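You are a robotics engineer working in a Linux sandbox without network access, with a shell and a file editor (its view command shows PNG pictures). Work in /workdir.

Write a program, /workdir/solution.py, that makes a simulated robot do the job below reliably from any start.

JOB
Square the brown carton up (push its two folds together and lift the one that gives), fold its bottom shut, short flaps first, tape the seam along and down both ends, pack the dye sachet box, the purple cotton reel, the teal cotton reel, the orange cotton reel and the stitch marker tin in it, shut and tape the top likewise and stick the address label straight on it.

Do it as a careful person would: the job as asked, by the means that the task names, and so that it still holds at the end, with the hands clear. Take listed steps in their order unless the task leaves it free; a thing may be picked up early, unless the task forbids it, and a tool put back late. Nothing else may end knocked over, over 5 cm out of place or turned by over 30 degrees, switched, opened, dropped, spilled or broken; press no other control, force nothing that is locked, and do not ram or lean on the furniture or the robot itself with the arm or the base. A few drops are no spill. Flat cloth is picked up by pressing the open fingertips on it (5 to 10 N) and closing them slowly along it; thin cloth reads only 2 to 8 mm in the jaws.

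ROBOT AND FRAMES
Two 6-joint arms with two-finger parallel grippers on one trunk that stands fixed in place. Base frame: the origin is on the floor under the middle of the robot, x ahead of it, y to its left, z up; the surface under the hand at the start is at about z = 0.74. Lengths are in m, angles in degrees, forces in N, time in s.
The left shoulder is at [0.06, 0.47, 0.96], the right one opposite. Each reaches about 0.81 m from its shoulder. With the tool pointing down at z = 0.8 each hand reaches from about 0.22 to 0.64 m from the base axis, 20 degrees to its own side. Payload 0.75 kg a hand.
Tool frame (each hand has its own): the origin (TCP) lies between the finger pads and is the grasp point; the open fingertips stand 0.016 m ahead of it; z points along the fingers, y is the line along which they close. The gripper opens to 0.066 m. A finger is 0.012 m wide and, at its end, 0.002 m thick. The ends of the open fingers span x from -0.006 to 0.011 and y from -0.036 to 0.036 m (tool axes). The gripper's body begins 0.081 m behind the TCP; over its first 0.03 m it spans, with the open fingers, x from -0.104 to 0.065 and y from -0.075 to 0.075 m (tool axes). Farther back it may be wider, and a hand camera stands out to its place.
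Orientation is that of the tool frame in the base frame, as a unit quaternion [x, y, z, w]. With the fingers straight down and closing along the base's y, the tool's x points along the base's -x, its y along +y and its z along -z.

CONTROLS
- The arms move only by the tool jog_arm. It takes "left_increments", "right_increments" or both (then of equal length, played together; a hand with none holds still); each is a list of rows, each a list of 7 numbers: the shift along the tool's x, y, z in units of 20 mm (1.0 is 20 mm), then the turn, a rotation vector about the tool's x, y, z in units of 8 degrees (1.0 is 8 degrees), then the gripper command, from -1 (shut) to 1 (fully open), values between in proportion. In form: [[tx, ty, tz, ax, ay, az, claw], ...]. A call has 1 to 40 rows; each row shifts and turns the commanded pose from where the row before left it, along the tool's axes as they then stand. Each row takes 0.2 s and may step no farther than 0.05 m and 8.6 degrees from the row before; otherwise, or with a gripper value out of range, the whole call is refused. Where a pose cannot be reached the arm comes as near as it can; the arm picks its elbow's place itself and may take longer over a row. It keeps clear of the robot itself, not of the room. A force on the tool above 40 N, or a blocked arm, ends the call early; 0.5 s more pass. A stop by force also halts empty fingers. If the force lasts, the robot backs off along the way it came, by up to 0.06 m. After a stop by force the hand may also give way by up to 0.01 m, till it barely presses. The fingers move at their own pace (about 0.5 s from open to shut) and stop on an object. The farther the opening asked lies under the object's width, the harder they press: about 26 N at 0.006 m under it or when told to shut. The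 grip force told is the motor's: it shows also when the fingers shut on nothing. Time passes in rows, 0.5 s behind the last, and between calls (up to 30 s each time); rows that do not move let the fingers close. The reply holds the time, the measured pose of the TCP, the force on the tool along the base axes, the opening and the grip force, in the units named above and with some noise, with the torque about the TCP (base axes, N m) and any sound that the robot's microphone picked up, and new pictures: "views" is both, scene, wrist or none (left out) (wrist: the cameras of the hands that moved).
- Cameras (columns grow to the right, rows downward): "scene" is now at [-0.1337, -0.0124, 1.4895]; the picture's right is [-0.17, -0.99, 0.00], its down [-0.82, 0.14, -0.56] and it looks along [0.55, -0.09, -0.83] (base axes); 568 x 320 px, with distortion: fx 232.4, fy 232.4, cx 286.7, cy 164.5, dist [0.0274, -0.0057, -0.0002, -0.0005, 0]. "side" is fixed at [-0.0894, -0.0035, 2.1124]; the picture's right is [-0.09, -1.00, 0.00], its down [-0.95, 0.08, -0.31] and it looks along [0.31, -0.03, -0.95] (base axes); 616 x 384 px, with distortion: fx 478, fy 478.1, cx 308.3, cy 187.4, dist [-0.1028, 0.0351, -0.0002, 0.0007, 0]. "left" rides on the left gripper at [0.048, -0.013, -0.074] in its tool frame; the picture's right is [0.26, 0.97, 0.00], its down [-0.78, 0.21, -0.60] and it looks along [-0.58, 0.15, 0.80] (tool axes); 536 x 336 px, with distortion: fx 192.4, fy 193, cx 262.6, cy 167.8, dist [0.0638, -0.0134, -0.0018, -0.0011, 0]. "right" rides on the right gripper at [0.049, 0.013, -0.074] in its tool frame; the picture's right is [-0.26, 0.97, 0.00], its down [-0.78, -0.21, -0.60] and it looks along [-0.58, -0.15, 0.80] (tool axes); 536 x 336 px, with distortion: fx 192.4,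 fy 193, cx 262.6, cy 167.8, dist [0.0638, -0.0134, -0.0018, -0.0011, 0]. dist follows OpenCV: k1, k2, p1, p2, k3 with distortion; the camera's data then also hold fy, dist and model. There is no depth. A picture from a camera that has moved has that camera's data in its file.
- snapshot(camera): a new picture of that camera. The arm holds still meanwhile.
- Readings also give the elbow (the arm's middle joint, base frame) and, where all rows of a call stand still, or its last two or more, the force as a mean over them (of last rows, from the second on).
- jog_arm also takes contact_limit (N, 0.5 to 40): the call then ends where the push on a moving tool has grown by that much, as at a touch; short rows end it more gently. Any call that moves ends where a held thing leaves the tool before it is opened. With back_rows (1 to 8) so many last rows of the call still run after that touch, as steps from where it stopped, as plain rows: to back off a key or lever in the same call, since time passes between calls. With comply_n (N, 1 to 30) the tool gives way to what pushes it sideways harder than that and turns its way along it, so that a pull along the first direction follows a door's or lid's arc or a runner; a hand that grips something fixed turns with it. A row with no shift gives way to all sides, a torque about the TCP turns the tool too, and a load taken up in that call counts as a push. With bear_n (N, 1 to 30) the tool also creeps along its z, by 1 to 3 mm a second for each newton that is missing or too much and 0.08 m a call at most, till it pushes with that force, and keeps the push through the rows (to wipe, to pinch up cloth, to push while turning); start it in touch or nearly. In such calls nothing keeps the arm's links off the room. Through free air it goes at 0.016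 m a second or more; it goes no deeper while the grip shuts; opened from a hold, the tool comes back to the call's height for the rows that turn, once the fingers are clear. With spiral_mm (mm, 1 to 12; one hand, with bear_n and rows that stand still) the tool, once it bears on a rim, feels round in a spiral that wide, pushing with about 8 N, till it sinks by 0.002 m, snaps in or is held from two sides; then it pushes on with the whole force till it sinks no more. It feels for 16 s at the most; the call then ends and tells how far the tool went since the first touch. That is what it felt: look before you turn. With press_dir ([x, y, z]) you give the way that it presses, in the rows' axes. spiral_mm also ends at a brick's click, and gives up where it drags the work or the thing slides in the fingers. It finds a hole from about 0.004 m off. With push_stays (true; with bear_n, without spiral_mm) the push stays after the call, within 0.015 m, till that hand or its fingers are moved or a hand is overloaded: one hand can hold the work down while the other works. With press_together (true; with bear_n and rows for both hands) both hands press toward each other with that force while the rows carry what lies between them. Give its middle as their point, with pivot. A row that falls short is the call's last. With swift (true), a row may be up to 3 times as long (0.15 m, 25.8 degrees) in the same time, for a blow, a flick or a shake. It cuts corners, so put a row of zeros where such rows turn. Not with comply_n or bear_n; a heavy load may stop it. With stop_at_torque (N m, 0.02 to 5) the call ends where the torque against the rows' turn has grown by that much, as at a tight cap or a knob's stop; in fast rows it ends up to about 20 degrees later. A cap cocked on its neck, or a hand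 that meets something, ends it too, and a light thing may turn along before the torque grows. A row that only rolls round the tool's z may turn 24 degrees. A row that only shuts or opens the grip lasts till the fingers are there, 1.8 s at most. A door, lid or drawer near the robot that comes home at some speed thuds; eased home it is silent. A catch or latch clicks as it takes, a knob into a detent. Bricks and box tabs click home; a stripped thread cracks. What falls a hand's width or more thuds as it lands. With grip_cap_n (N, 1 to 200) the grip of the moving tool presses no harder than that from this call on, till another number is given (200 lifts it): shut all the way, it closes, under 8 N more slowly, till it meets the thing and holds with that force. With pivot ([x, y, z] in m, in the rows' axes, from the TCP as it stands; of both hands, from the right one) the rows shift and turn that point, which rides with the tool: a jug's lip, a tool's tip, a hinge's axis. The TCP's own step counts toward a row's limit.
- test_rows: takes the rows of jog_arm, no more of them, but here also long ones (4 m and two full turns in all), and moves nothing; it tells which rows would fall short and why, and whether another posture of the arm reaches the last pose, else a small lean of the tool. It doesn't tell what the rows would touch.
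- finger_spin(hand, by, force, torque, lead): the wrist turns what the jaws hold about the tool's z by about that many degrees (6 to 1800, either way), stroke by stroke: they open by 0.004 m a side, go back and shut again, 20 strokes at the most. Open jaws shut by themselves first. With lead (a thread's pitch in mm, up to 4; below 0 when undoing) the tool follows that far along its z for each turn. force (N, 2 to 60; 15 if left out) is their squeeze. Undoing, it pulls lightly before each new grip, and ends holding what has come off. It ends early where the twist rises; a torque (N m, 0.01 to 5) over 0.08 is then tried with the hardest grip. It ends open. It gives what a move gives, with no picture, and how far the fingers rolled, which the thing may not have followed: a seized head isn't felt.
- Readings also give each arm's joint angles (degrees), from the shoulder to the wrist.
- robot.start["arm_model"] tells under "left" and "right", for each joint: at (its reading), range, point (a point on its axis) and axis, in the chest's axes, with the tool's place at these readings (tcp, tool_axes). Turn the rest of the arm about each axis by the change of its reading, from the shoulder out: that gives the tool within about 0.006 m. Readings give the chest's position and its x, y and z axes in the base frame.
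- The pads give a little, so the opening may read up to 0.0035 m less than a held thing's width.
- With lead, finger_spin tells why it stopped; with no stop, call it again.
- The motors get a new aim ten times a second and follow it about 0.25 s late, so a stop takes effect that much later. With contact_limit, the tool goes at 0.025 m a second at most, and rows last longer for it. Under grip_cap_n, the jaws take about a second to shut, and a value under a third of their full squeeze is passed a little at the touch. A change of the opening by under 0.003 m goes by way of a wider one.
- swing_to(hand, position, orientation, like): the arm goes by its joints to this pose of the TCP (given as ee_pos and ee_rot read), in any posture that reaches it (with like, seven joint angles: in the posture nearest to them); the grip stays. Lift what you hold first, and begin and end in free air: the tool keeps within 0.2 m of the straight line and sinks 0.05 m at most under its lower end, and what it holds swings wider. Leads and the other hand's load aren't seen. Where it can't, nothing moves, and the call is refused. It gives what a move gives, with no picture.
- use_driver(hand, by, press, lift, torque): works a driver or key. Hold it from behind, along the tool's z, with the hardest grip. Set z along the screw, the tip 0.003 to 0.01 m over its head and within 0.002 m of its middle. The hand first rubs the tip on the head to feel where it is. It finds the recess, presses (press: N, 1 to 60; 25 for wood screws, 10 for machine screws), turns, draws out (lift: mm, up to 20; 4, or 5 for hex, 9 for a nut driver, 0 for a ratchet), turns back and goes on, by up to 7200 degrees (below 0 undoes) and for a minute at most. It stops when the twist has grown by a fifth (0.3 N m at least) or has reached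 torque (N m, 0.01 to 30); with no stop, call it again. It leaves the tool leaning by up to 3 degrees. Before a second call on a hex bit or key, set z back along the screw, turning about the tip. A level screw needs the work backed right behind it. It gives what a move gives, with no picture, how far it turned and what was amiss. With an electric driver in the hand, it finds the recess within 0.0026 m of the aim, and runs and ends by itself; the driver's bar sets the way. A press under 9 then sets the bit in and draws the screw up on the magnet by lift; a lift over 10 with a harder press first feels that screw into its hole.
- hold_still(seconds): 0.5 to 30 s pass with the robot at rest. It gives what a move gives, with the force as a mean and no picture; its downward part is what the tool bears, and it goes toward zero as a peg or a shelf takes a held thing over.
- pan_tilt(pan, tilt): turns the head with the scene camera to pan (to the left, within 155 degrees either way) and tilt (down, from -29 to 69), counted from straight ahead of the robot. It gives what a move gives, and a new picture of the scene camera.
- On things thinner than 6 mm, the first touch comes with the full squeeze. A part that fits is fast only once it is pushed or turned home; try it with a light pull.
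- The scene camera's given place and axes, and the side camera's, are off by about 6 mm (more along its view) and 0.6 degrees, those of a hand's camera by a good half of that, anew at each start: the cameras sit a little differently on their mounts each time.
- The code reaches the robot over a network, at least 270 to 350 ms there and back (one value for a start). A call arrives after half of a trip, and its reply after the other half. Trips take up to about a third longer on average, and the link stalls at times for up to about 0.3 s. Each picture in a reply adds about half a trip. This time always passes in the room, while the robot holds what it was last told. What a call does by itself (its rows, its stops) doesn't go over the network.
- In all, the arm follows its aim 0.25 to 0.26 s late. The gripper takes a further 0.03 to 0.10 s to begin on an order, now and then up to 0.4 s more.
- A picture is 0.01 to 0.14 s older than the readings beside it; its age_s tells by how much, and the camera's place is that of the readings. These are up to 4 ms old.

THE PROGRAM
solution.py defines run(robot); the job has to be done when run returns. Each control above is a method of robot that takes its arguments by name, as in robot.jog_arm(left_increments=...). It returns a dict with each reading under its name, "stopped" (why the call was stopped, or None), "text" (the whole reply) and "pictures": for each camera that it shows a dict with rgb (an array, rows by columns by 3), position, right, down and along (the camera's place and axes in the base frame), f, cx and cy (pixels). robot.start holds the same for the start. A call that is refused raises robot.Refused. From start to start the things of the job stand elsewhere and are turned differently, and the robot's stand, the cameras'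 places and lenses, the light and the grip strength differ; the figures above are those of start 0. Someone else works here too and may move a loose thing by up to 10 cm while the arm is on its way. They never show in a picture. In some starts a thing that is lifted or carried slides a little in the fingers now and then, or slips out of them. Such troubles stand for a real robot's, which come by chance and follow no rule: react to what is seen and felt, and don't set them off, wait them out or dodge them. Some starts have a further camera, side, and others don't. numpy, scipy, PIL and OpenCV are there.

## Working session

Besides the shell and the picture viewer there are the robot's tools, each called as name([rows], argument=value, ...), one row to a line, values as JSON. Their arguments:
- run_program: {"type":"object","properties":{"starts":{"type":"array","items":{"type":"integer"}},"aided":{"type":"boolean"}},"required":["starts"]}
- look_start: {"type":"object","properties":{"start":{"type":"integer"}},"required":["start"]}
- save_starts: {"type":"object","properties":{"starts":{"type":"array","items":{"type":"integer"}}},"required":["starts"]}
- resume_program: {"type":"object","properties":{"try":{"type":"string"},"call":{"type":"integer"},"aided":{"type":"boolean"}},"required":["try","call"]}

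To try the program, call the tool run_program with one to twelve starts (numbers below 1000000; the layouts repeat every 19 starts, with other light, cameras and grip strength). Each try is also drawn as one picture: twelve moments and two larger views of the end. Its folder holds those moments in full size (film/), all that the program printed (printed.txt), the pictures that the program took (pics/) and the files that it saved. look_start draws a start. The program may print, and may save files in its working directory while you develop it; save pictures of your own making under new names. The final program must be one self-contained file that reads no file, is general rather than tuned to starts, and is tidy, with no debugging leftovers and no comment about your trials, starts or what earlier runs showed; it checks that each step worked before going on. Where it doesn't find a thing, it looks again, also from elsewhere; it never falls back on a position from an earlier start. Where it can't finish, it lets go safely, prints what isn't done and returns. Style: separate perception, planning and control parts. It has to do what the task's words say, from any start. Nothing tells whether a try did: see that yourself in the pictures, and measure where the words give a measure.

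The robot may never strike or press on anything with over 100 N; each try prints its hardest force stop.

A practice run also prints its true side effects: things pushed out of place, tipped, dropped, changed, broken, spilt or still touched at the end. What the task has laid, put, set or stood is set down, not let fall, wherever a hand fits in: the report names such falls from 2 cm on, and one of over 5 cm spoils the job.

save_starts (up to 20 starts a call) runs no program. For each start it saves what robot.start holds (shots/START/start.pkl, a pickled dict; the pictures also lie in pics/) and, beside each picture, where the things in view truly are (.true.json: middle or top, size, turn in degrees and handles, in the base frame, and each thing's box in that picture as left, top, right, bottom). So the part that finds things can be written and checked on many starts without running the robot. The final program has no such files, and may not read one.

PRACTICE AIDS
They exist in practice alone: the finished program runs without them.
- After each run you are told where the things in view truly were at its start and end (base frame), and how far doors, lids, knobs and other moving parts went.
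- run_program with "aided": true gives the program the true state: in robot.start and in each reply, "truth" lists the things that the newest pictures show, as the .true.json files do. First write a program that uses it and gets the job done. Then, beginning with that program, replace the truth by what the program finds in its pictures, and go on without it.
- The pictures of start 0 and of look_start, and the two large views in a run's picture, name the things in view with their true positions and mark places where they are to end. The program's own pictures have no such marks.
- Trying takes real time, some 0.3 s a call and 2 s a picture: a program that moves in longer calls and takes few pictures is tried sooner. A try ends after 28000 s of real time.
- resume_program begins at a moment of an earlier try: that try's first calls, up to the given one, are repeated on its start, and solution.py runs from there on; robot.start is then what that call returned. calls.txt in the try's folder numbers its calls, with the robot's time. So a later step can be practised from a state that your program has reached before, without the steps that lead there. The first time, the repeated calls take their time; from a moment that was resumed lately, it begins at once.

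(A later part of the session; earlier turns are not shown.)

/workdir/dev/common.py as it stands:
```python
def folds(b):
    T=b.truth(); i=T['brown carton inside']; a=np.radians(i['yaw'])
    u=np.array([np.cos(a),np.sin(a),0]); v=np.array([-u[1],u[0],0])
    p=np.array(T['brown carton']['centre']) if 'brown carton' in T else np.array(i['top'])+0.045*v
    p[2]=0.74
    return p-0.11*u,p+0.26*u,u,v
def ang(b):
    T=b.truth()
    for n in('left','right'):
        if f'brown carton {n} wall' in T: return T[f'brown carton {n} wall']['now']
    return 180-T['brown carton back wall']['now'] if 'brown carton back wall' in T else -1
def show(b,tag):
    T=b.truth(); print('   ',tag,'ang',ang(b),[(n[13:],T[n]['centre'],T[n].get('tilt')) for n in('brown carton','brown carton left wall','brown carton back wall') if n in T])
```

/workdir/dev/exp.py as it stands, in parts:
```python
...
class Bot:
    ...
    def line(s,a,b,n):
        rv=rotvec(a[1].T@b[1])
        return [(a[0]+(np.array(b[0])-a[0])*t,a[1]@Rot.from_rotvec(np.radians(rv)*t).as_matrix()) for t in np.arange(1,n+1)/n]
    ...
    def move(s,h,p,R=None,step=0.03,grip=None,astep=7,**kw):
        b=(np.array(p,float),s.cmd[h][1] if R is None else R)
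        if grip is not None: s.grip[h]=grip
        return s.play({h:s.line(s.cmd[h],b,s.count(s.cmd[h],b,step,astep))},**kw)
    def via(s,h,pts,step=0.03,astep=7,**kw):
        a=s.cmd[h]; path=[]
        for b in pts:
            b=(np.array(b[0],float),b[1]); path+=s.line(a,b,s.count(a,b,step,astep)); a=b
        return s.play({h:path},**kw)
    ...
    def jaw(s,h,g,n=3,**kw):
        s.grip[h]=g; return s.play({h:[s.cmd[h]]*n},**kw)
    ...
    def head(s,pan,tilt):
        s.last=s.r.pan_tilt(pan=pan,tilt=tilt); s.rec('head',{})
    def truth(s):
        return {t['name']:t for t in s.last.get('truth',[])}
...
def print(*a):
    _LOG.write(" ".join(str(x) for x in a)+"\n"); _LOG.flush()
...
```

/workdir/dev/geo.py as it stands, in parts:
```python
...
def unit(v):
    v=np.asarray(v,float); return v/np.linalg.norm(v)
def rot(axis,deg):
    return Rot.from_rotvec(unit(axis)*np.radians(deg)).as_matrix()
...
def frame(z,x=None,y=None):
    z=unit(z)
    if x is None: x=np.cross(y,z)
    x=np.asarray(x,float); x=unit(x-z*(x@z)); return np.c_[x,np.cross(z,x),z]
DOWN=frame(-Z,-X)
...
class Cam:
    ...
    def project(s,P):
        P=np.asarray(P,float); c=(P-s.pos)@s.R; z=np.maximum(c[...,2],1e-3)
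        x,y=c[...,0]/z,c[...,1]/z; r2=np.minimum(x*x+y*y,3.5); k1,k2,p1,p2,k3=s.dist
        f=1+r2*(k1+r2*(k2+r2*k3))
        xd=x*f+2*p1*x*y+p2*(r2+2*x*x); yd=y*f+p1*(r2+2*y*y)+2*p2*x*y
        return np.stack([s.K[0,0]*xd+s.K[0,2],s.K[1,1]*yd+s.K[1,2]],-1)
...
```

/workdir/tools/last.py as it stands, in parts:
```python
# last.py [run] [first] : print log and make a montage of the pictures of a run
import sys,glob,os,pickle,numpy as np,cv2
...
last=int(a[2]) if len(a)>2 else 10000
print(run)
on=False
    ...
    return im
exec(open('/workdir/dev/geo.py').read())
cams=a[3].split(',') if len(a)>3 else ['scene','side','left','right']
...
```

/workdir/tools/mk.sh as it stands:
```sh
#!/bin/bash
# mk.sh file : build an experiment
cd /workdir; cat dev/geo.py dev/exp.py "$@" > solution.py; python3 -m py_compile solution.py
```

View /workdir/view/a.png

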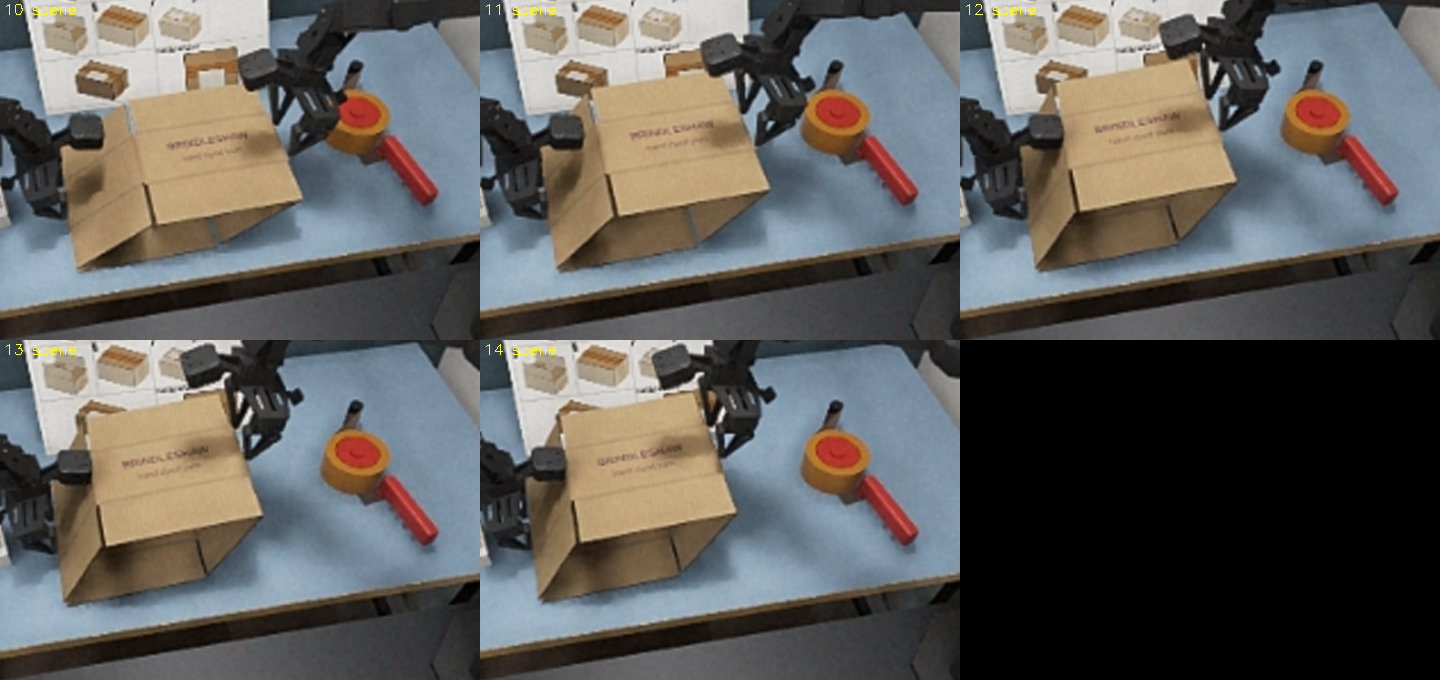

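```bash
cd /workdir
cat > tools/ortho.py <<'E'
import pickle,sys,numpy as np,cv2
exec(open('/workdir/dev/geo.py').read())
def ortho(pic,z=0.74,x0=0.0,x1=0.85,y0=-0.9,y1=0.7,s=300):
    xs=np.arange(x1,x0,-1/s); ys=np.arange(y1,y0,-1/s)
    P=np.stack(np.broadcast_arrays(xs[:,None],ys[None,:],z),-1)
    uv=Cam(pic).project(P).astype(np.float32)
    im=cv2.remap(pic['rgb'],uv[...,0],uv[...,1],cv2.INTER_CUBIC)
    for x in np.arange(0.2,x1,0.2): cv2.line(im,(0,int((x1-x)*s)),(im.shape[1],int((x1-x)*s)),(255,255,0),1)
    for y in np.arange(-0.8,y1,0.4): cv2.line(im,(int((y1-y)*s),0),(int((y1-y)*s),im.shape[0]),(255,0,0) if abs(y)<1e-6 else (255,255,0),1)
    return im
if __name__=='__main__':
    ims=[]
    for s in range(19):
        d=pickle.load(open(f'/workdir/shots/{s}/start.pkl','rb')); im=ortho(d['pictures']['side'],s=280); cv2.putText(im,str(s),(3,20),0,0.7,(255,255,255),2); ims.append(im)
    ims.append(ims[0]*0)
    cv2.imwrite('/workdir/view/a.png',np.vstack([np.hstack(ims[i:i+4]) for i in range(0,20,4)])[...,::-1])
E
python3 tools/ortho.py
```

```text
(no output)
```

View /workdir/view/a.png

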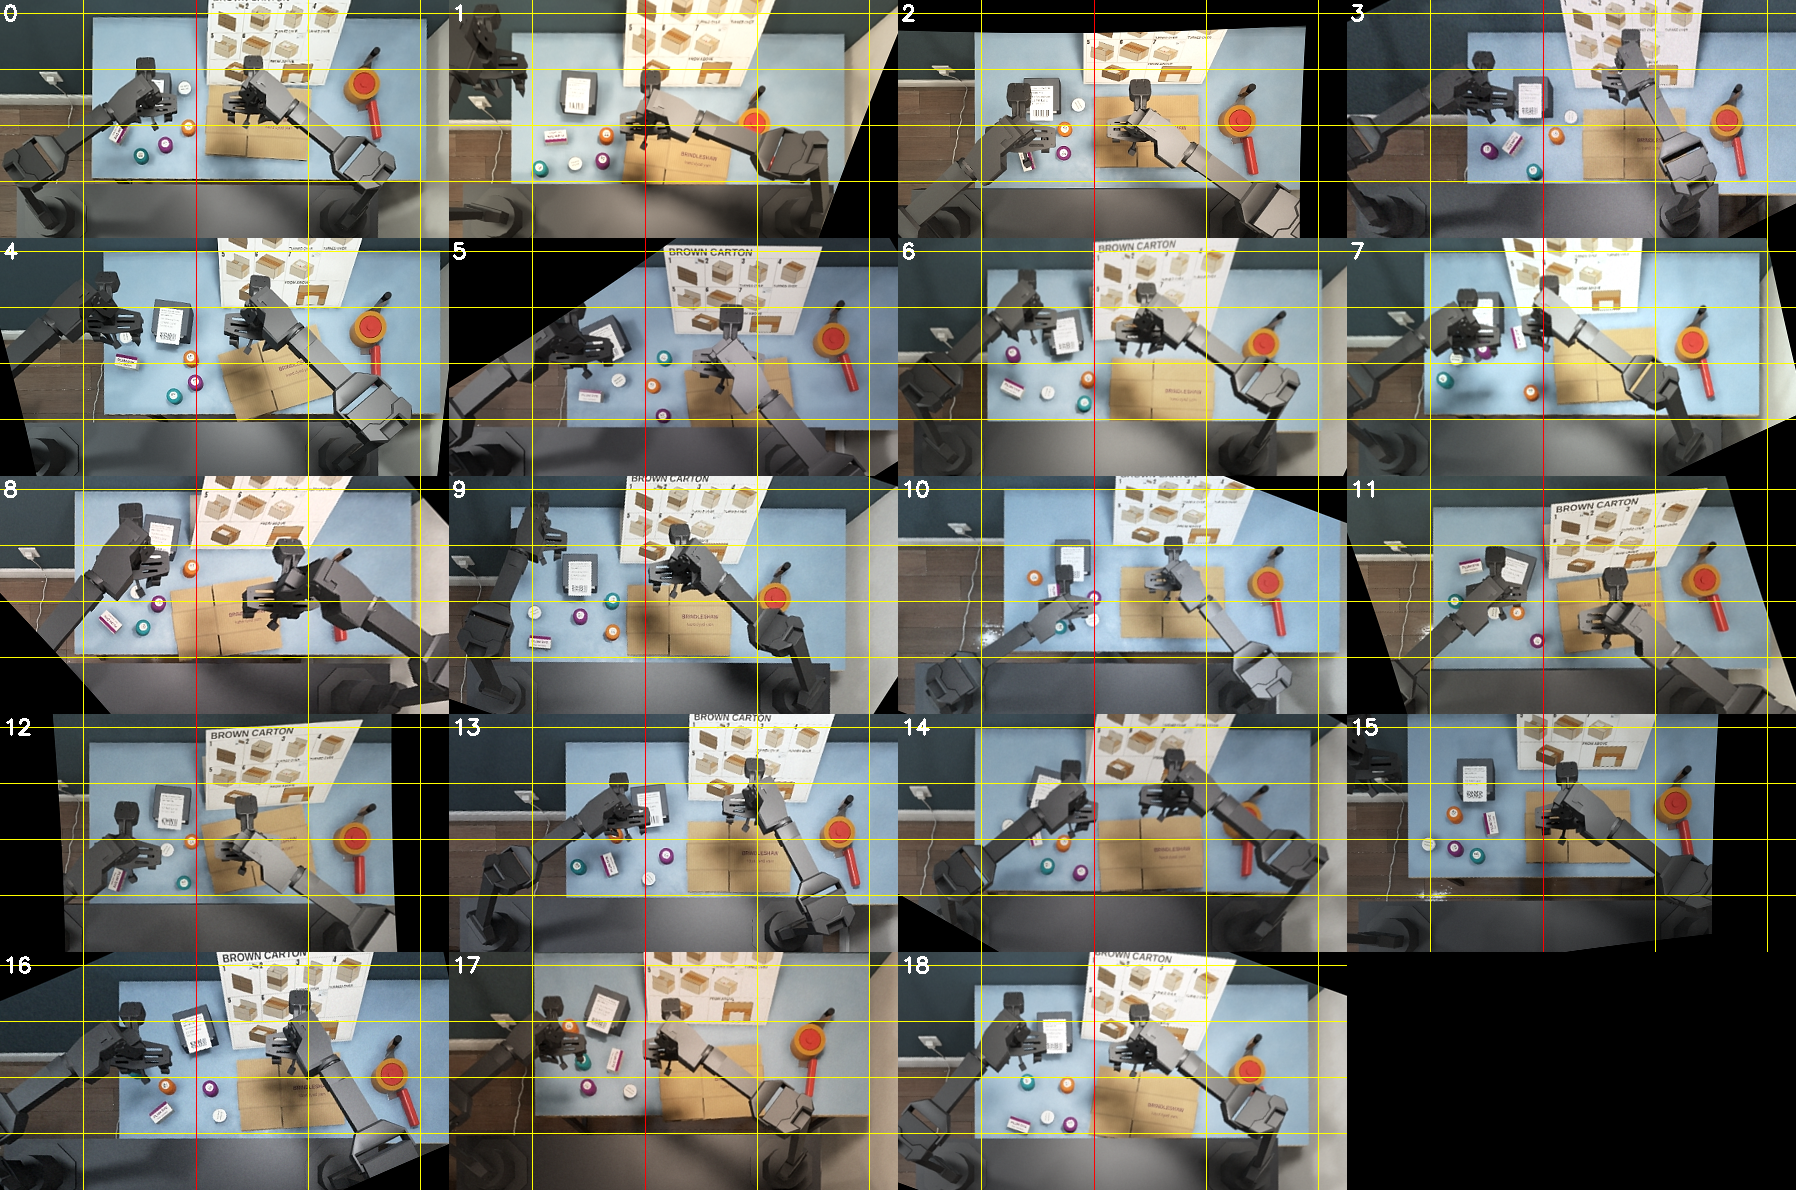

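```bash
cd /workdir && cat > dev/e5.py <<'E'
def gun(b,tag=''):
    T=b.truth(); g=T.get('red tape gun'); print('   ',tag,'GUN',g and {k:v for k,v in g.items() if k!='name'}); return g
def go(b):
    b.head(-35,55); g=gun(b); print([ (n,t) for n,t in b.truth().items() if 'carton' not in n and 'reel' not in n])
    H=np.array(g['handles'][0]); a=np.radians(g['yaw']); e=np.array([np.cos(a),np.sin(a),0]); f=np.cross(Z,e); c=np.array(g['centre'])
    for p in (c-0.09*e,c,c+0.1*e):
        R=rot(Z,g['yaw'])@DOWN; R=rot(R[:,1],0)@R
        b.move('right',p+Z*0.075,R,views='wrist')
    for p,d in ((c+0.11*e,f),(c+0.11*e,-f),(c-0.03*e,f),(c-0.03*e,-f)):
        z=unit(-Z-0.5*d); R=frame(z,d+0.3*-e)
        b.move('right',p+Z*0.13,R)
        b.move('right',p-z*0.06,R,views='wrist')
        b.move('right',p+Z*0.13,R)
E
tools/mk.sh dev/common.py dev/e5.py
```

```text
(no output)
```

run_program(starts=[15], aided=true)

```text
start 15: the program crashed; ended at 2 s after 1 calls; force stops 0; side effects: none; picture: runs/012_start15/film.png
truly, at the start (base frame, m): brown carton middle [0.442, -0.045, 0.742], turned -90.0 degrees; dye sachet box middle [0.449, 0.183, 0.755], turned 10.0 degrees; brown carton inside top [0.397, -0.045, 0.818], turned -90.0 degrees; purple cotton reel middle [0.362, 0.306, 0.761], turned -159.0 degrees; teal cotton reel middle [0.337, 0.23, 0.761], turned -80.0 degrees; orange cotton reel middle [0.479, 0.308, 0.761], turned -128.0 degrees; stitch marker tin middle [0.38, 0.399, 0.753], turned 77.0 degrees; address label middle [0.562, 0.23, 0.815], turned -90.0 degrees; brown carton left bottom flap middle [0.357, -0.01, 0.748], turned to 0.0 degrees (shut 90.0, open 0.0); brown carton front bottom flap middle [0.353, -0.045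, 0.742], turned to 0.0 degrees (shut 90.0, open 0.0); brown carton left wall middle [0.442, -0.01, 0.748], turned to 2.0 degrees (shut 90.0, open 0.0); brown carton back bottom flap middle [0.353, -0.195, 0.751], turned to 0.0 degrees (shut 90.0, open 0.0); brown carton left top flap middle [0.527, -0.01, 0.748], turned to 0.0 degrees (shut 90.0, open 0.0); brown carton back wall middle [0.442, -0.195, 0.751], turned to 178.0 degrees (shut 90.0, open 0.0); brown carton front top flap middle [0.531, -0.045, 0.742], turned to 0.0 degrees (shut 90.0, open 0.0); brown carton back top flap middle [0.531, -0.195, 0.751], turned to 0.0 degrees (shut 90.0, open 0.0)
truly, at the end (base frame, m): brown carton middle [0.442, -0.045, 0.742], turned -90.0 degrees; dye sachet box middle [0.449, 0.183, 0.755], turned 10.0 degrees; brown carton inside top [0.397, -0.045, 0.818], turned -90.0 degrees; purple cotton reel middle [0.362, 0.306, 0.761], turned -159.0 degrees; teal cotton reel middle [0.337, 0.23, 0.761], turned -80.0 degrees; orange cotton reel middle [0.479, 0.308, 0.761], turned -128.0 degrees; stitch marker tin middle [0.38, 0.399, 0.753], turned 77.0 degrees; address label middle [0.562, 0.23, 0.815], turned -90.0 degrees; brown carton left bottom flap middle [0.357, -0.01, 0.748], turned to 0.0 degrees (shut 90.0, open 0.0); brown carton front bottom flap middle [0.353, -0.045, 0.742], turned to 0.0 degrees (shut 90.0, open 0.0); brown carton left wall middle [0.442, -0.01, 0.748], turned to 2.0 degrees (shut 90.0, open 0.0); brown carton back bottom flap middle [0.353, -0.195, 0.751], turned to 0.0 degrees (shut 90.0, open 0.0); brown carton left top flap middle [0.527, -0.01, 0.748], turned to 0.0 degrees (shut 90.0, open 0.0); brown carton back wall middle [0.442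, -0.195, 0.751], turned to 178.0 degrees (shut 90.0, open 0.0); brown carton front top flap middle [0.531, -0.045, 0.742], turned to 0.0 degrees (shut 90.0, open 0.0); brown carton back top flap middle [0.531, -0.195, 0.751], turned to 0.0 degrees (shut 90.0, open 0.0)
truly, parts that move: brown carton left bottom flap turns from 90 (shut) to 0 (open) degrees: 0 at the start, 0 to 0 on the way, 0 at the end; brown carton front bottom flap turns from 90 (shut) to 0 (open) degrees: 0 at the start, 0 to 0 on the way, 0 at the end; brown carton left wall turns from 90 (shut) to 0 (open) degrees: 2 at the start, 2 to 2 on the way, 2 at the end; brown carton back bottom flap turns from 90 (shut) to 0 (open) degrees: 0 at the start, 0 to 0 on the way, 0 at the end; brown carton left top flap turns from 90 (shut) to 0 (open) degrees: 0 at the start, 0 to 0 on the way, 0 at the end; brown carton back wall turns from 90 (shut) to 0 (open) degrees: 178 at the start, 178 to 178 on the way, 178 at the end; brown carton front top flap turns from 90 (shut) to 0 (open) degrees: 0 at the start, 0 to 0 on the way, 0 at the end; brown carton back top flap turns from 90 (shut) to 0 (open) degrees: 0 at the start, 0 to 0 on the way, 0 at the end
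Traceback (most recent call last):
  File "solution.py", line 167, in run
    try: go(b)
         ~~^^^
  File "solution.py", line 186, in go
    H=np.array(g['handles'][0]); a=np.radians(g['yaw']); e=np.array([np.cos(a),np.sin(a),0]); f=np.cross(Z,e); c=np.array(g['centre'])
               ~^^^^^^^^^^^
TypeError: 'NoneType' object is not subscriptable
```

```bash
cd /workdir && python3 tools/last.py - 1 100 right | cut -c1-400 | head -40
```

```text
/workdir/runs/012_start15
     GUN None
[('dye sachet box', {'name': 'dye sachet box', 'centre': [0.449, 0.183, 0.755], 'size': [0.075, 0.04, 0.03], 'yaw': 10.0, 'tilt': 0, 'foot_top_z': [0.74, 0.77]}), ('stitch marker tin', {'name': 'stitch marker tin', 'centre': [0.38
```

View /workdir/view/a.png

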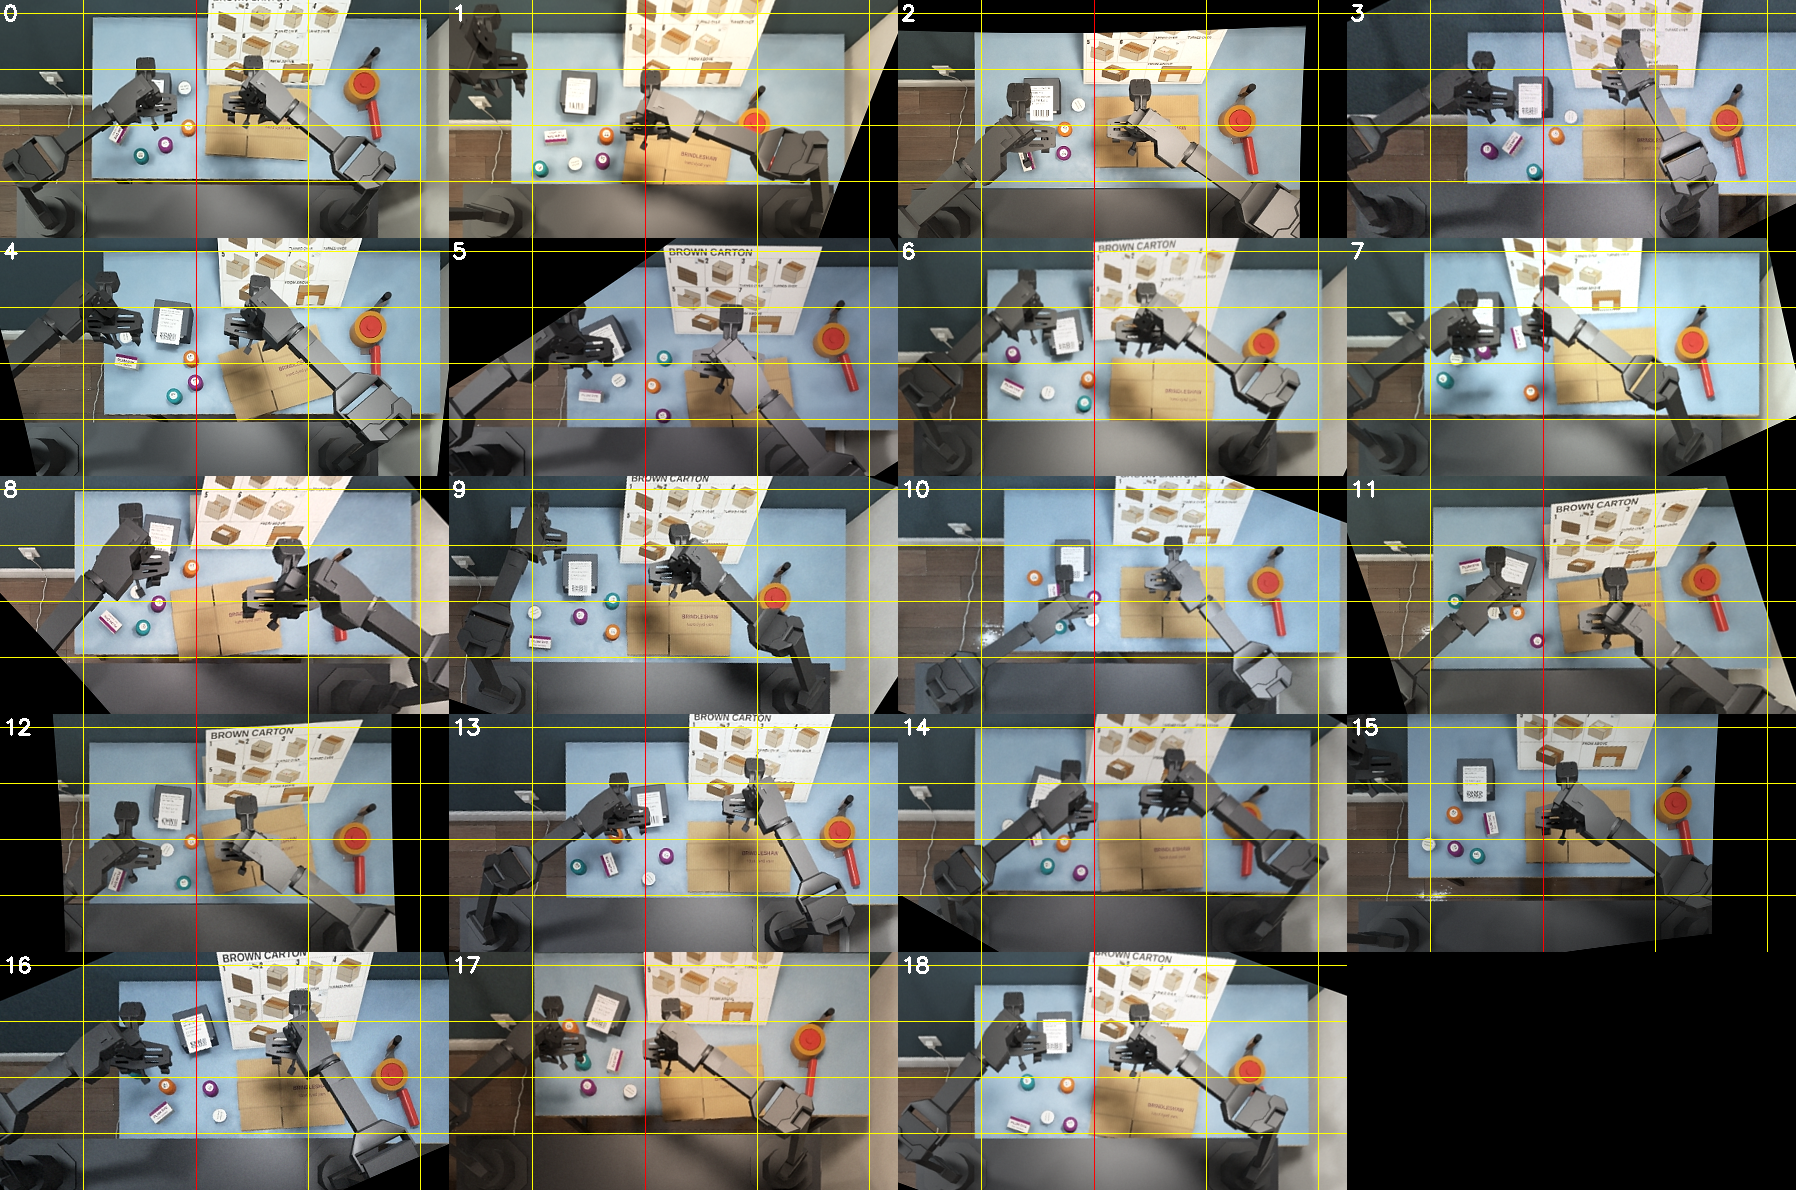

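```bash
cd /workdir && sed -i 's#^print(run)#print(run); os.system("rm -f /workdir/view/a.png")#' tools/last.py && cat > dev/e5.py <<'E'
def gun(b,tag=''):
    T=b.truth(); g=T.get('red tape gun'); print('   ',tag,'GUN',g and {k:v for k,v in g.items() if k!='name'}); return g
def go(b):
    yaw=10;a=np.radians(yaw); e=np.array([np.cos(a),np.sin(a),0]); f=np.cross(Z,e); c=np.array([0.471,-0.456,0.769])
    b.move('right',c+Z*0.2-0.09*e)
    for p in (c-0.09*e,c+0.1*e):
        R=rot(Z,yaw)@DOWN
        b.move('right',p+Z*0.075,R,views='wrist'); gun(b)
    for p,d in ((c+0.11*e,f),(c+0.11*e,-f),(c-0.03*e,f),(c-0.03*e,-f)):
        z=unit(-Z-0.4*d); R=frame(z,d+0.3*-e)
        b.move('right',p+Z*0.13,R)
        b.move('right',p-z*0.07,R,views='wrist')
        b.move('right',p+Z*0.13,R)
E
tools/mk.sh dev/common.py dev/e5.py
```

```text
(no output)
```

run_program(starts=[15], aided=true)

```text
start 15: the program ran to its end; ended at 39 s after 15 calls; force stops 0; side effects: none; picture: runs/013_start15/film.png
truly, at the start (base frame, m): brown carton middle [0.442, -0.045, 0.742], turned -90.0 degrees; dye sachet box middle [0.449, 0.183, 0.755], turned 10.0 degrees; brown carton inside top [0.397, -0.045, 0.818], turned -90.0 degrees; purple cotton reel middle [0.362, 0.306, 0.761], turned -159.0 degrees; teal cotton reel middle [0.337, 0.23, 0.761], turned -80.0 degrees; orange cotton reel middle [0.479, 0.308, 0.761], turned -128.0 degrees; stitch marker tin middle [0.38, 0.399, 0.753], turned 77.0 degrees; address label middle [0.562, 0.23, 0.815], turned -90.0 degrees; brown carton left bottom flap middle [0.357, -0.01, 0.748], turned to 0.0 degrees (shut 90.0, open 0.0); brown carton front bottom flap middle [0.353, -0.045, 0.742], turned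 to 0.0 degrees (shut 90.0, open 0.0); brown carton left wall middle [0.442, -0.01, 0.748], turned to 2.0 degrees (shut 90.0, open 0.0); brown carton back bottom flap middle [0.353, -0.195, 0.751], turned to 0.0 degrees (shut 90.0, open 0.0); brown carton left top flap middle [0.527, -0.01, 0.748], turned to 0.0 degrees (shut 90.0, open 0.0); brown carton back wall middle [0.442, -0.195, 0.751], turned to 178.0 degrees (shut 90.0, open 0.0); brown carton front top flap middle [0.531, -0.045, 0.742], turned to 0.0 degrees (shut 90.0, open 0.0); brown carton back top flap middle [0.531, -0.195, 0.751], turned to 0.0 degrees (shut 90.0, open 0.0)
truly, at the end (base frame, m): brown carton middle [0.442, -0.045, 0.742], turned -90.0 degrees; dye sachet box middle [0.449, 0.183, 0.755], turned 10.0 degrees; brown carton inside top [0.397, -0.045, 0.818], turned -90.0 degrees; purple cotton reel middle [0.362, 0.306, 0.761], turned -159.0 degrees; teal cotton reel middle [0.337, 0.23, 0.761], turned -80.0 degrees; orange cotton reel middle [0.479, 0.308, 0.761], turned -128.0 degrees; stitch marker tin middle [0.38, 0.399, 0.753], turned 77.0 degrees; address label middle [0.562, 0.23, 0.815], turned -90.0 degrees; red tape gun middle [0.471, -0.456, 0.769], turned 10.0 degrees; brown carton right wall middle [0.442, -0.23, 0.744], turned to 2.0 degrees (shut 90.0, open 0.0); brown carton right bottom flap middle [0.357, -0.23, 0.744], turned to -0.0 degrees (shut 90.0, open 0.0); brown carton right top flap middle [0.527, -0.23, 0.744], turned to -0.0 degrees (shut 90.0, open 0.0); brown carton back wall middle [0.442, -0.195, 0.751], turned to 178.0 degrees (shut 90.0, open 0.0); brown carton back bottom flap middle [0.353, -0.195, 0.751], turned to 0.0 degrees (shut 90.0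, open 0.0); brown carton back top flap middle [0.531, -0.195, 0.751], turned to 0.0 degrees (shut 90.0, open 0.0); label feeder middle [0.588, 0.23, 0.777], turned -90.0 degrees
truly, parts that move: brown carton left bottom flap turns from 90 (shut) to 0 (open) degrees: 0 at the start, 0 to 0 on the way, 0 at the end; brown carton front bottom flap turns from 90 (shut) to 0 (open) degrees: 0 at the start, 0 to 0 on the way, 0 at the end; brown carton left wall turns from 90 (shut) to 0 (open) degrees: 2 at the start, 2 to 2 on the way, 2 at the end; brown carton back bottom flap turns from 90 (shut) to 0 (open) degrees: 0 at the start, 0 to 0 on the way, 0 at the end; brown carton left top flap turns from 90 (shut) to 0 (open) degrees: 0 at the start, 0 to 0 on the way, 0 at the end; brown carton back wall turns from 90 (shut) to 0 (open) degrees: 178 at the start, 178 to 178 on the way, 178 at the end; brown carton front top flap turns from 90 (shut) to 0 (open) degrees: 0 at the start, 0 to 0 on the way, 0 at the end; brown carton back top flap turns from 90 (shut) to 0 (open) degrees: 0 at the start, 0 to 0 on the way, 0 at the end
```

```bash
cd /workdir && python3 tools/last.py - 1 100 right | grep -E "GUN|UNREACH|STOP" | cut -c1-300 | head -40
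```

```text
     GUN {'centre': [0.471, -0.456, 0.769], 'size': [0.307, 0.125, 0.058], 'yaw': 10.0, 'tilt': 0, 'foot_top_z': [0.74, 0.798], 'handles': [[0.382, -0.489, 0.769]]}
     GUN {'centre': [0.471, -0.456, 0.769], 'size': [0.307, 0.125, 0.058], 'yaw': 10.0, 'tilt': 0, 'foot_top_z': [0.74, 0.798], 'handles': [[0.382, -0.489, 0.769]]}
```

View /workdir/view/a.png

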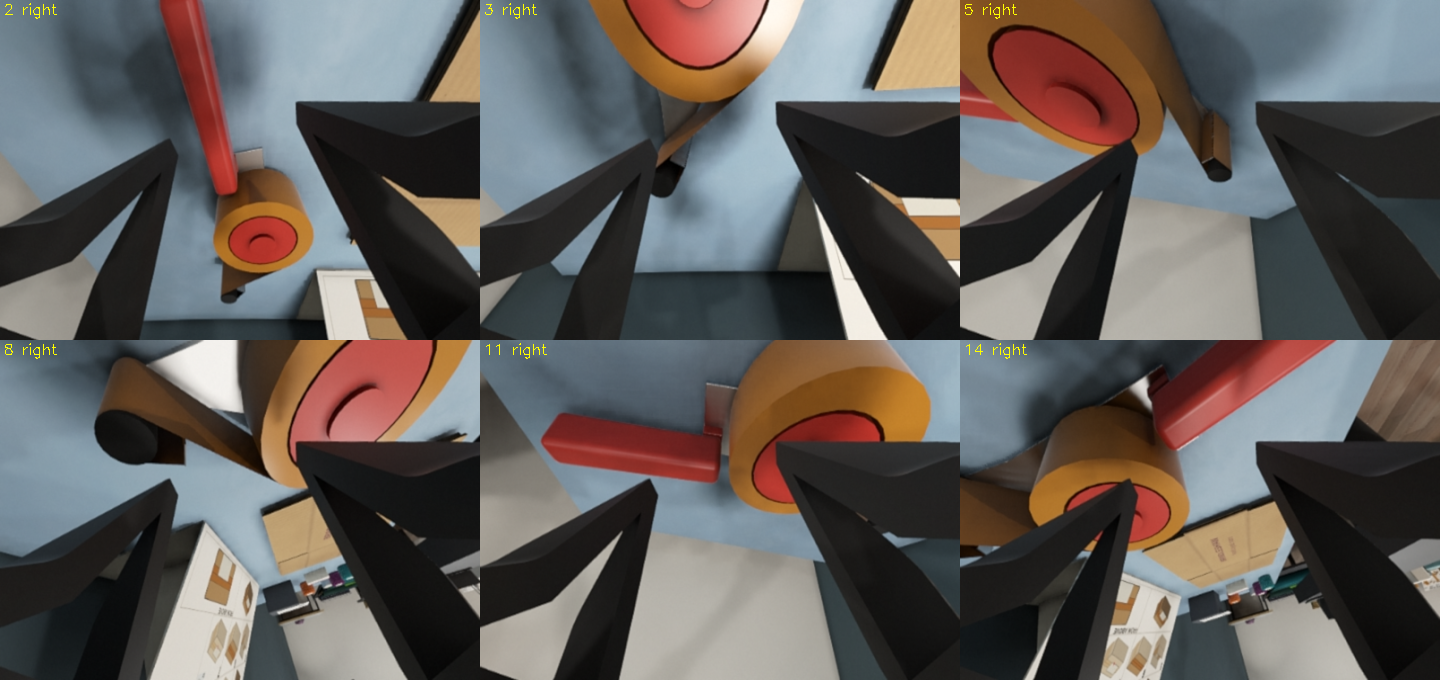

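```bash
cd /workdir && python3 - <<'E'
import pickle,cv2,numpy as np
exec(open('dev/geo.py').read())
L=pickle.load(open('runs/013_start15/log.pkl','rb'))
def crop(i,l,t,r,b,s): return cv2.resize(L[i]['pics']['right']['rgb'][t:b,l:r],None,fx=s,fy=s,interpolation=cv2.INTER_CUBIC)
a=crop(5,200,60,340,200,3.5); b=crop(8,90,0,300,140,3.5); c=crop(3,160,80,280,220,3.5)
im=np.hstack([a,b,c]); im=(255*(im/255.)**0.6).astype(np.uint8)
cv2.imwrite('view/a.png',im[...,::-1])
E
```

```text
(no output)
```

View /workdir/view/a.png

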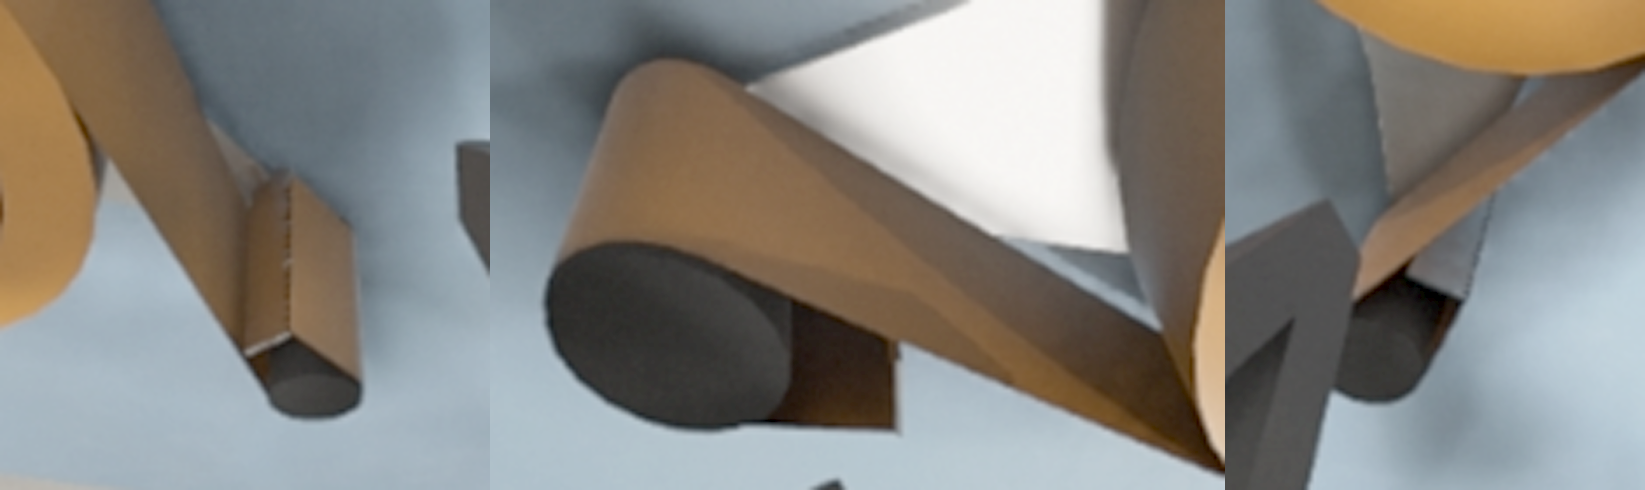

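```bash
cd /workdir && python3 - <<'E'
import pickle,cv2,numpy as np
exec(open('dev/geo.py').read())
def view(pic,z,c=np.array([0.471,-0.456,0]),yaw=10,s=1500):
    a=np.radians(yaw); e=np.array([np.cos(a),np.sin(a),0]); f=np.cross(Z,e)
    es=np.arange(0.2,-0.2,-1/s); fs=np.arange(0.11,-0.11,-1/s)
    P=c+Z*z+es[:,None,None]*e+fs[None,:,None]*f
    uv=Cam(pic).project(P).astype(np.float32); im=cv2.remap(pic['rgb'],uv[...,0],uv[...,1],cv2.INTER_CUBIC)
    for x in np.arange(-0.15,0.2,0.05): cv2.line(im,(0,int((0.2-x)*s)),(im.shape[1],int((0.2-x)*s)),(255,255,0),1)
    for x in np.arange(-0.1,0.11,0.05): cv2.line(im,(int((0.11-x)*s),0),(int((0.11-x)*s),im.shape[0]),(255,255,0),1)
    return im
L=pickle.load(open('runs/013_start15/log.pkl','rb')); M=pickle.load(open('runs/010_start15/log.pkl','rb'))
ims=[view(M[2]['pics']['side'],0.795),view(M[19]['pics']['scene'],0.795),view(L[2]['pics']['right'],0.795),view(L[3]['pics']['right'],0.795),view(L[8]['pics']['right'],0.795)]
cv2.imwrite('view/a.png',np.hstack(ims)[...,::-1])
E
```

```text
(no output)
```

View /workdir/view/a.png

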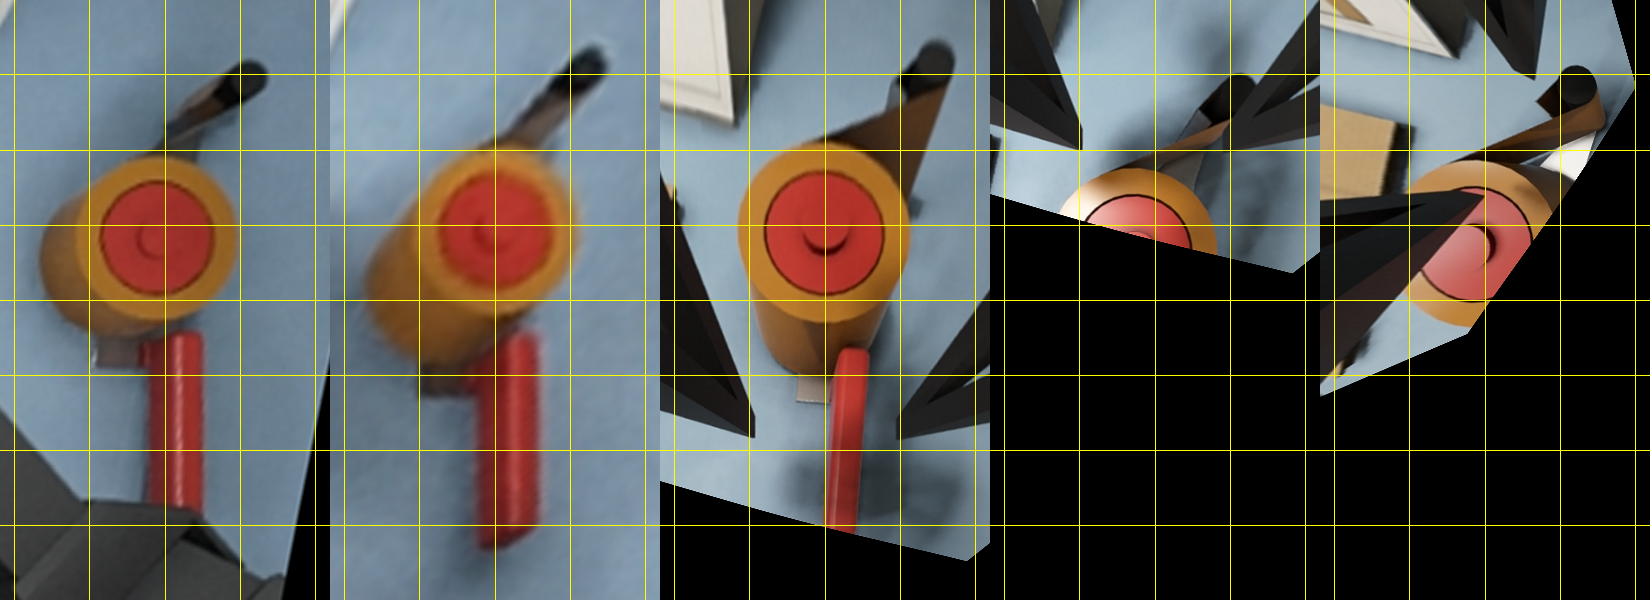

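```bash
cd /workdir
cat >> dev/common.py <<'E'
def gun(b,tag=''):
    T=b.truth(); g=T.get('red tape gun'); print('   ',tag,'GUN',g and [g.get(k) for k in('centre','yaw','tilt','handles')]); return g
def others(b):
    for n,t in b.truth().items():
        if not any(k in n for k in('carton','reel','tin','dye','gun','feeder','leaflet','address')): print('    THING',t)
def gunframe(gamma,travel):
    t=unit(travel); g=np.cross(-Z,-t); e=-Z*np.cos(np.radians(gamma))-t*np.sin(np.radians(gamma)); return np.c_[e,np.cross(g,e),g]
ROLLER=np.array([0.139,-0.048,0])
E
cat > dev/e6.py <<'E'
def go(b):
    b.head(-35,55)
    G=rot(Z,10); c=np.array([0.471,-0.456,0.769]); beta=45
    Rg=frame([np.sin(np.radians(beta)),0,-np.cos(np.radians(beta))],[-1,0,-1]); pg=np.array([-0.055,-0.017,-0.008])
    hand=lambda c,G:(c+G@pg,G@Rg)
    p,R=hand(c,G)
    b.via('right',[(p+Z*0.15,R),(p+Z*0.05,R)],views='wrist'); gun(b)
    b.move('right',p,R,step=0.01,views='wrist'); gun(b)
    b.jaw('right',-1,n=5,views='wrist'); gun(b)
    b.move('right',p+Z*0.08,step=0.01,views='both'); gun(b)
    b.move('right',p+Z*0.16,step=0.02)
    b.move('right',p+Z*0.15,step=0.005,views='both'); gun(b)
    def at(r,gamma):
        G=gunframe(gamma,-X); return hand(np.array(r)-G@ROLLER,G)
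    b.move('right',*at([0.55,-0.42,0.85],45),astep=5,views='both'); gun(b)
E
tools/mk.sh dev/common.py dev/e6.py
```

```text
(no output)
```

run_program(starts=[15], aided=true)

```text
start 15: the program ran to its end; ended at 23 s after 8 calls; force stops 0; side effects: yarn gun is still touched; picture: runs/014_start15/film.png
truly, at the start (base frame, m): brown carton middle [0.442, -0.045, 0.742], turned -90.0 degrees; dye sachet box middle [0.449, 0.183, 0.755], turned 10.0 degrees; brown carton inside top [0.397, -0.045, 0.818], turned -90.0 degrees; purple cotton reel middle [0.362, 0.306, 0.761], turned -159.0 degrees; teal cotton reel middle [0.337, 0.23, 0.761], turned -80.0 degrees; orange cotton reel middle [0.479, 0.308, 0.761], turned -128.0 degrees; stitch marker tin middle [0.38, 0.399, 0.753], turned 77.0 degrees; address label middle [0.562, 0.23, 0.815], turned -90.0 degrees; brown carton left bottom flap middle [0.357, -0.01, 0.748], turned to 0.0 degrees (shut 90.0, open 0.0); brown carton front bottom flap middle [0.353, -0.045, 0.742], turned to 0.0 degrees (shut 90.0, open 0.0); brown carton left wall middle [0.442, -0.01, 0.748], turned to 2.0 degrees (shut 90.0, open 0.0); brown carton back bottom flap middle [0.353, -0.195, 0.751], turned to 0.0 degrees (shut 90.0, open 0.0); brown carton left top flap middle [0.527, -0.01, 0.748], turned to 0.0 degrees (shut 90.0, open 0.0); brown carton back wall middle [0.442, -0.195, 0.751], turned to 178.0 degrees (shut 90.0, open 0.0); brown carton front top flap middle [0.531, -0.045, 0.742], turned to 0.0 degrees (shut 90.0, open 0.0); brown carton back top flap middle [0.531, -0.195, 0.751], turned to 0.0 degrees (shut 90.0, open 0.0)
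truly, at the end (base frame, m): brown carton middle [0.442, -0.045, 0.742], turned -90.0 degrees; dye sachet box middle [0.449, 0.183, 0.755], turned 10.0 degrees; brown carton inside top [0.397, -0.045, 0.818], turned -90.0 degrees; purple cotton reel middle [0.362, 0.306, 0.761], turned -159.0 degrees; teal cotton reel middle [0.337, 0.23, 0.761], turned -80.0 degrees; orange cotton reel middle [0.479, 0.308, 0.761], turned -128.0 degrees; stitch marker tin middle [0.38, 0.399, 0.753], turned 77.0 degrees; address label middle [0.562, 0.23, 0.815], turned -90.0 degrees; red tape gun middle [0.474, -0.405, 0.979], turned 10.0 degrees; brown carton back wall middle [0.442, -0.195, 0.751], turned to 178.0 degrees (shut 90.0, open 0.0); brown carton back bottom flap middle [0.353, -0.195, 0.751], turned to 0.0 degrees (shut 90.0, open 0.0); brown carton back top flap middle [0.531, -0.195, 0.751], turned to 0.0 degrees (shut 90.0, open 0.0); label feeder middle [0.588, 0.23, 0.777], turned -90.0 degrees; brown carton front bottom flap middle [0.353, -0.045, 0.742], turned to 0.0 degrees (shut 90.0, open 0.0)
truly, parts that move: brown carton left bottom flap turns from 90 (shut) to 0 (open) degrees: 0 at the start, 0 to 0 on the way, 0 at the end; brown carton front bottom flap turns from 90 (shut) to 0 (open) degrees: 0 at the start, 0 to 0 on the way, 0 at the end; brown carton left wall turns from 90 (shut) to 0 (open) degrees: 2 at the start, 2 to 2 on the way, 2 at the end; brown carton back bottom flap turns from 90 (shut) to 0 (open) degrees: 0 at the start, 0 to 0 on the way, 0 at the end; brown carton left top flap turns from 90 (shut) to 0 (open) degrees: 0 at the start, 0 to 0 on the way, 0 at the end; brown carton back wall turns from 90 (shut) to 0 (open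) degrees: 178 at the start, 178 to 178 on the way, 178 at the end; brown carton front top flap turns from 90 (shut) to 0 (open) degrees: 0 at the start, 0 to 0 on the way, 0 at the end; brown carton back top flap turns from 90 (shut) to 0 (open) degrees: 0 at the start, 0 to 0 on the way, 0 at the end
```

```bash
cd /workdir && python3 tools/last.py - 2 100 right,scene | cut -c1-200 | head -40
```

```text
/workdir/runs/014_start15
2  t=6.8 r at [ 0.4163 -0.4799  0.8077] e [-3.5  2.4 -3.3] r [ 1.4  0.3 -0.1] F [2.5, -0.3, 4.6] o 0.0659 g 0.1
     GUN [[0.471, -0.456, 0.769], 10.0, 0, [[0.382, -0.489, 0.769]]]
3  t=9.0 r at [ 0.4198 -0.4781  0.7597] e [ 0.   4.2 -1.3] r [ 1.3  0.2 -0.3] F [-4.3, 0.1, 5.7] o 0.0659 g 0.1
     GUN [[0.471, -0.456, 0.769], 10.0, 0, [[0.382, -0.49, 0.769]]]
4  t=11.2 r at [ 0.4209 -0.4787  0.7597] e [ 1.1  3.6 -1.3] r [ 1.1 -0.3 -0.2] F [-3.8, -1.0, 3.9] o 0.0227 g 26.0
     GUN [[0.464, -0.439, 0.769], 18.0, 0, [[0.38, -0.485, 0.769]]]
5  t=13.8 r at [ 0.4127 -0.4774  0.831 ] e [ -7.1   4.9 -10. ] r [ 1.1  1.6 -0.1] F [0.6, -1.7, -12.2] o 0.0227 g 26.6
     GUN [[0.456, -0.439, 0.836], 18.0, 6, [[0.373, -0.484, 0.844]]]
6  t=16.0 r at [ 0.4152 -0.4794  0.9118] e [-4.6  2.9 -9.2] r [1.1 0.9 0.3] F [2.5, 1.6, -8.0] o 0.0224 g 26.9
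7  t=17.4 r at [ 0.4153 -0.4808  0.9036] e [-4.5  1.5 -7.4] r [0.6 0.6 0.3] F [0.7, -0.7, 0.9] o 0.0224 g 26.0
     GUN [[0.456, -0.441, 0.905], 18.0, 7, [[0.373, -0.487, 0.915]]]
8  t=22.8 r at [ 0.4325 -0.4121  1.001 ] e [-2.2 -0.1 -8.1] r [ 1.3  1.8 -0.5] F [1.0, 0.2, -0.9] o 0.0227 g 25.8
     GUN [[0.474, -0.405, 0.979], 10.0, 96, [[0.394, -0.417, 1.029]]]
```

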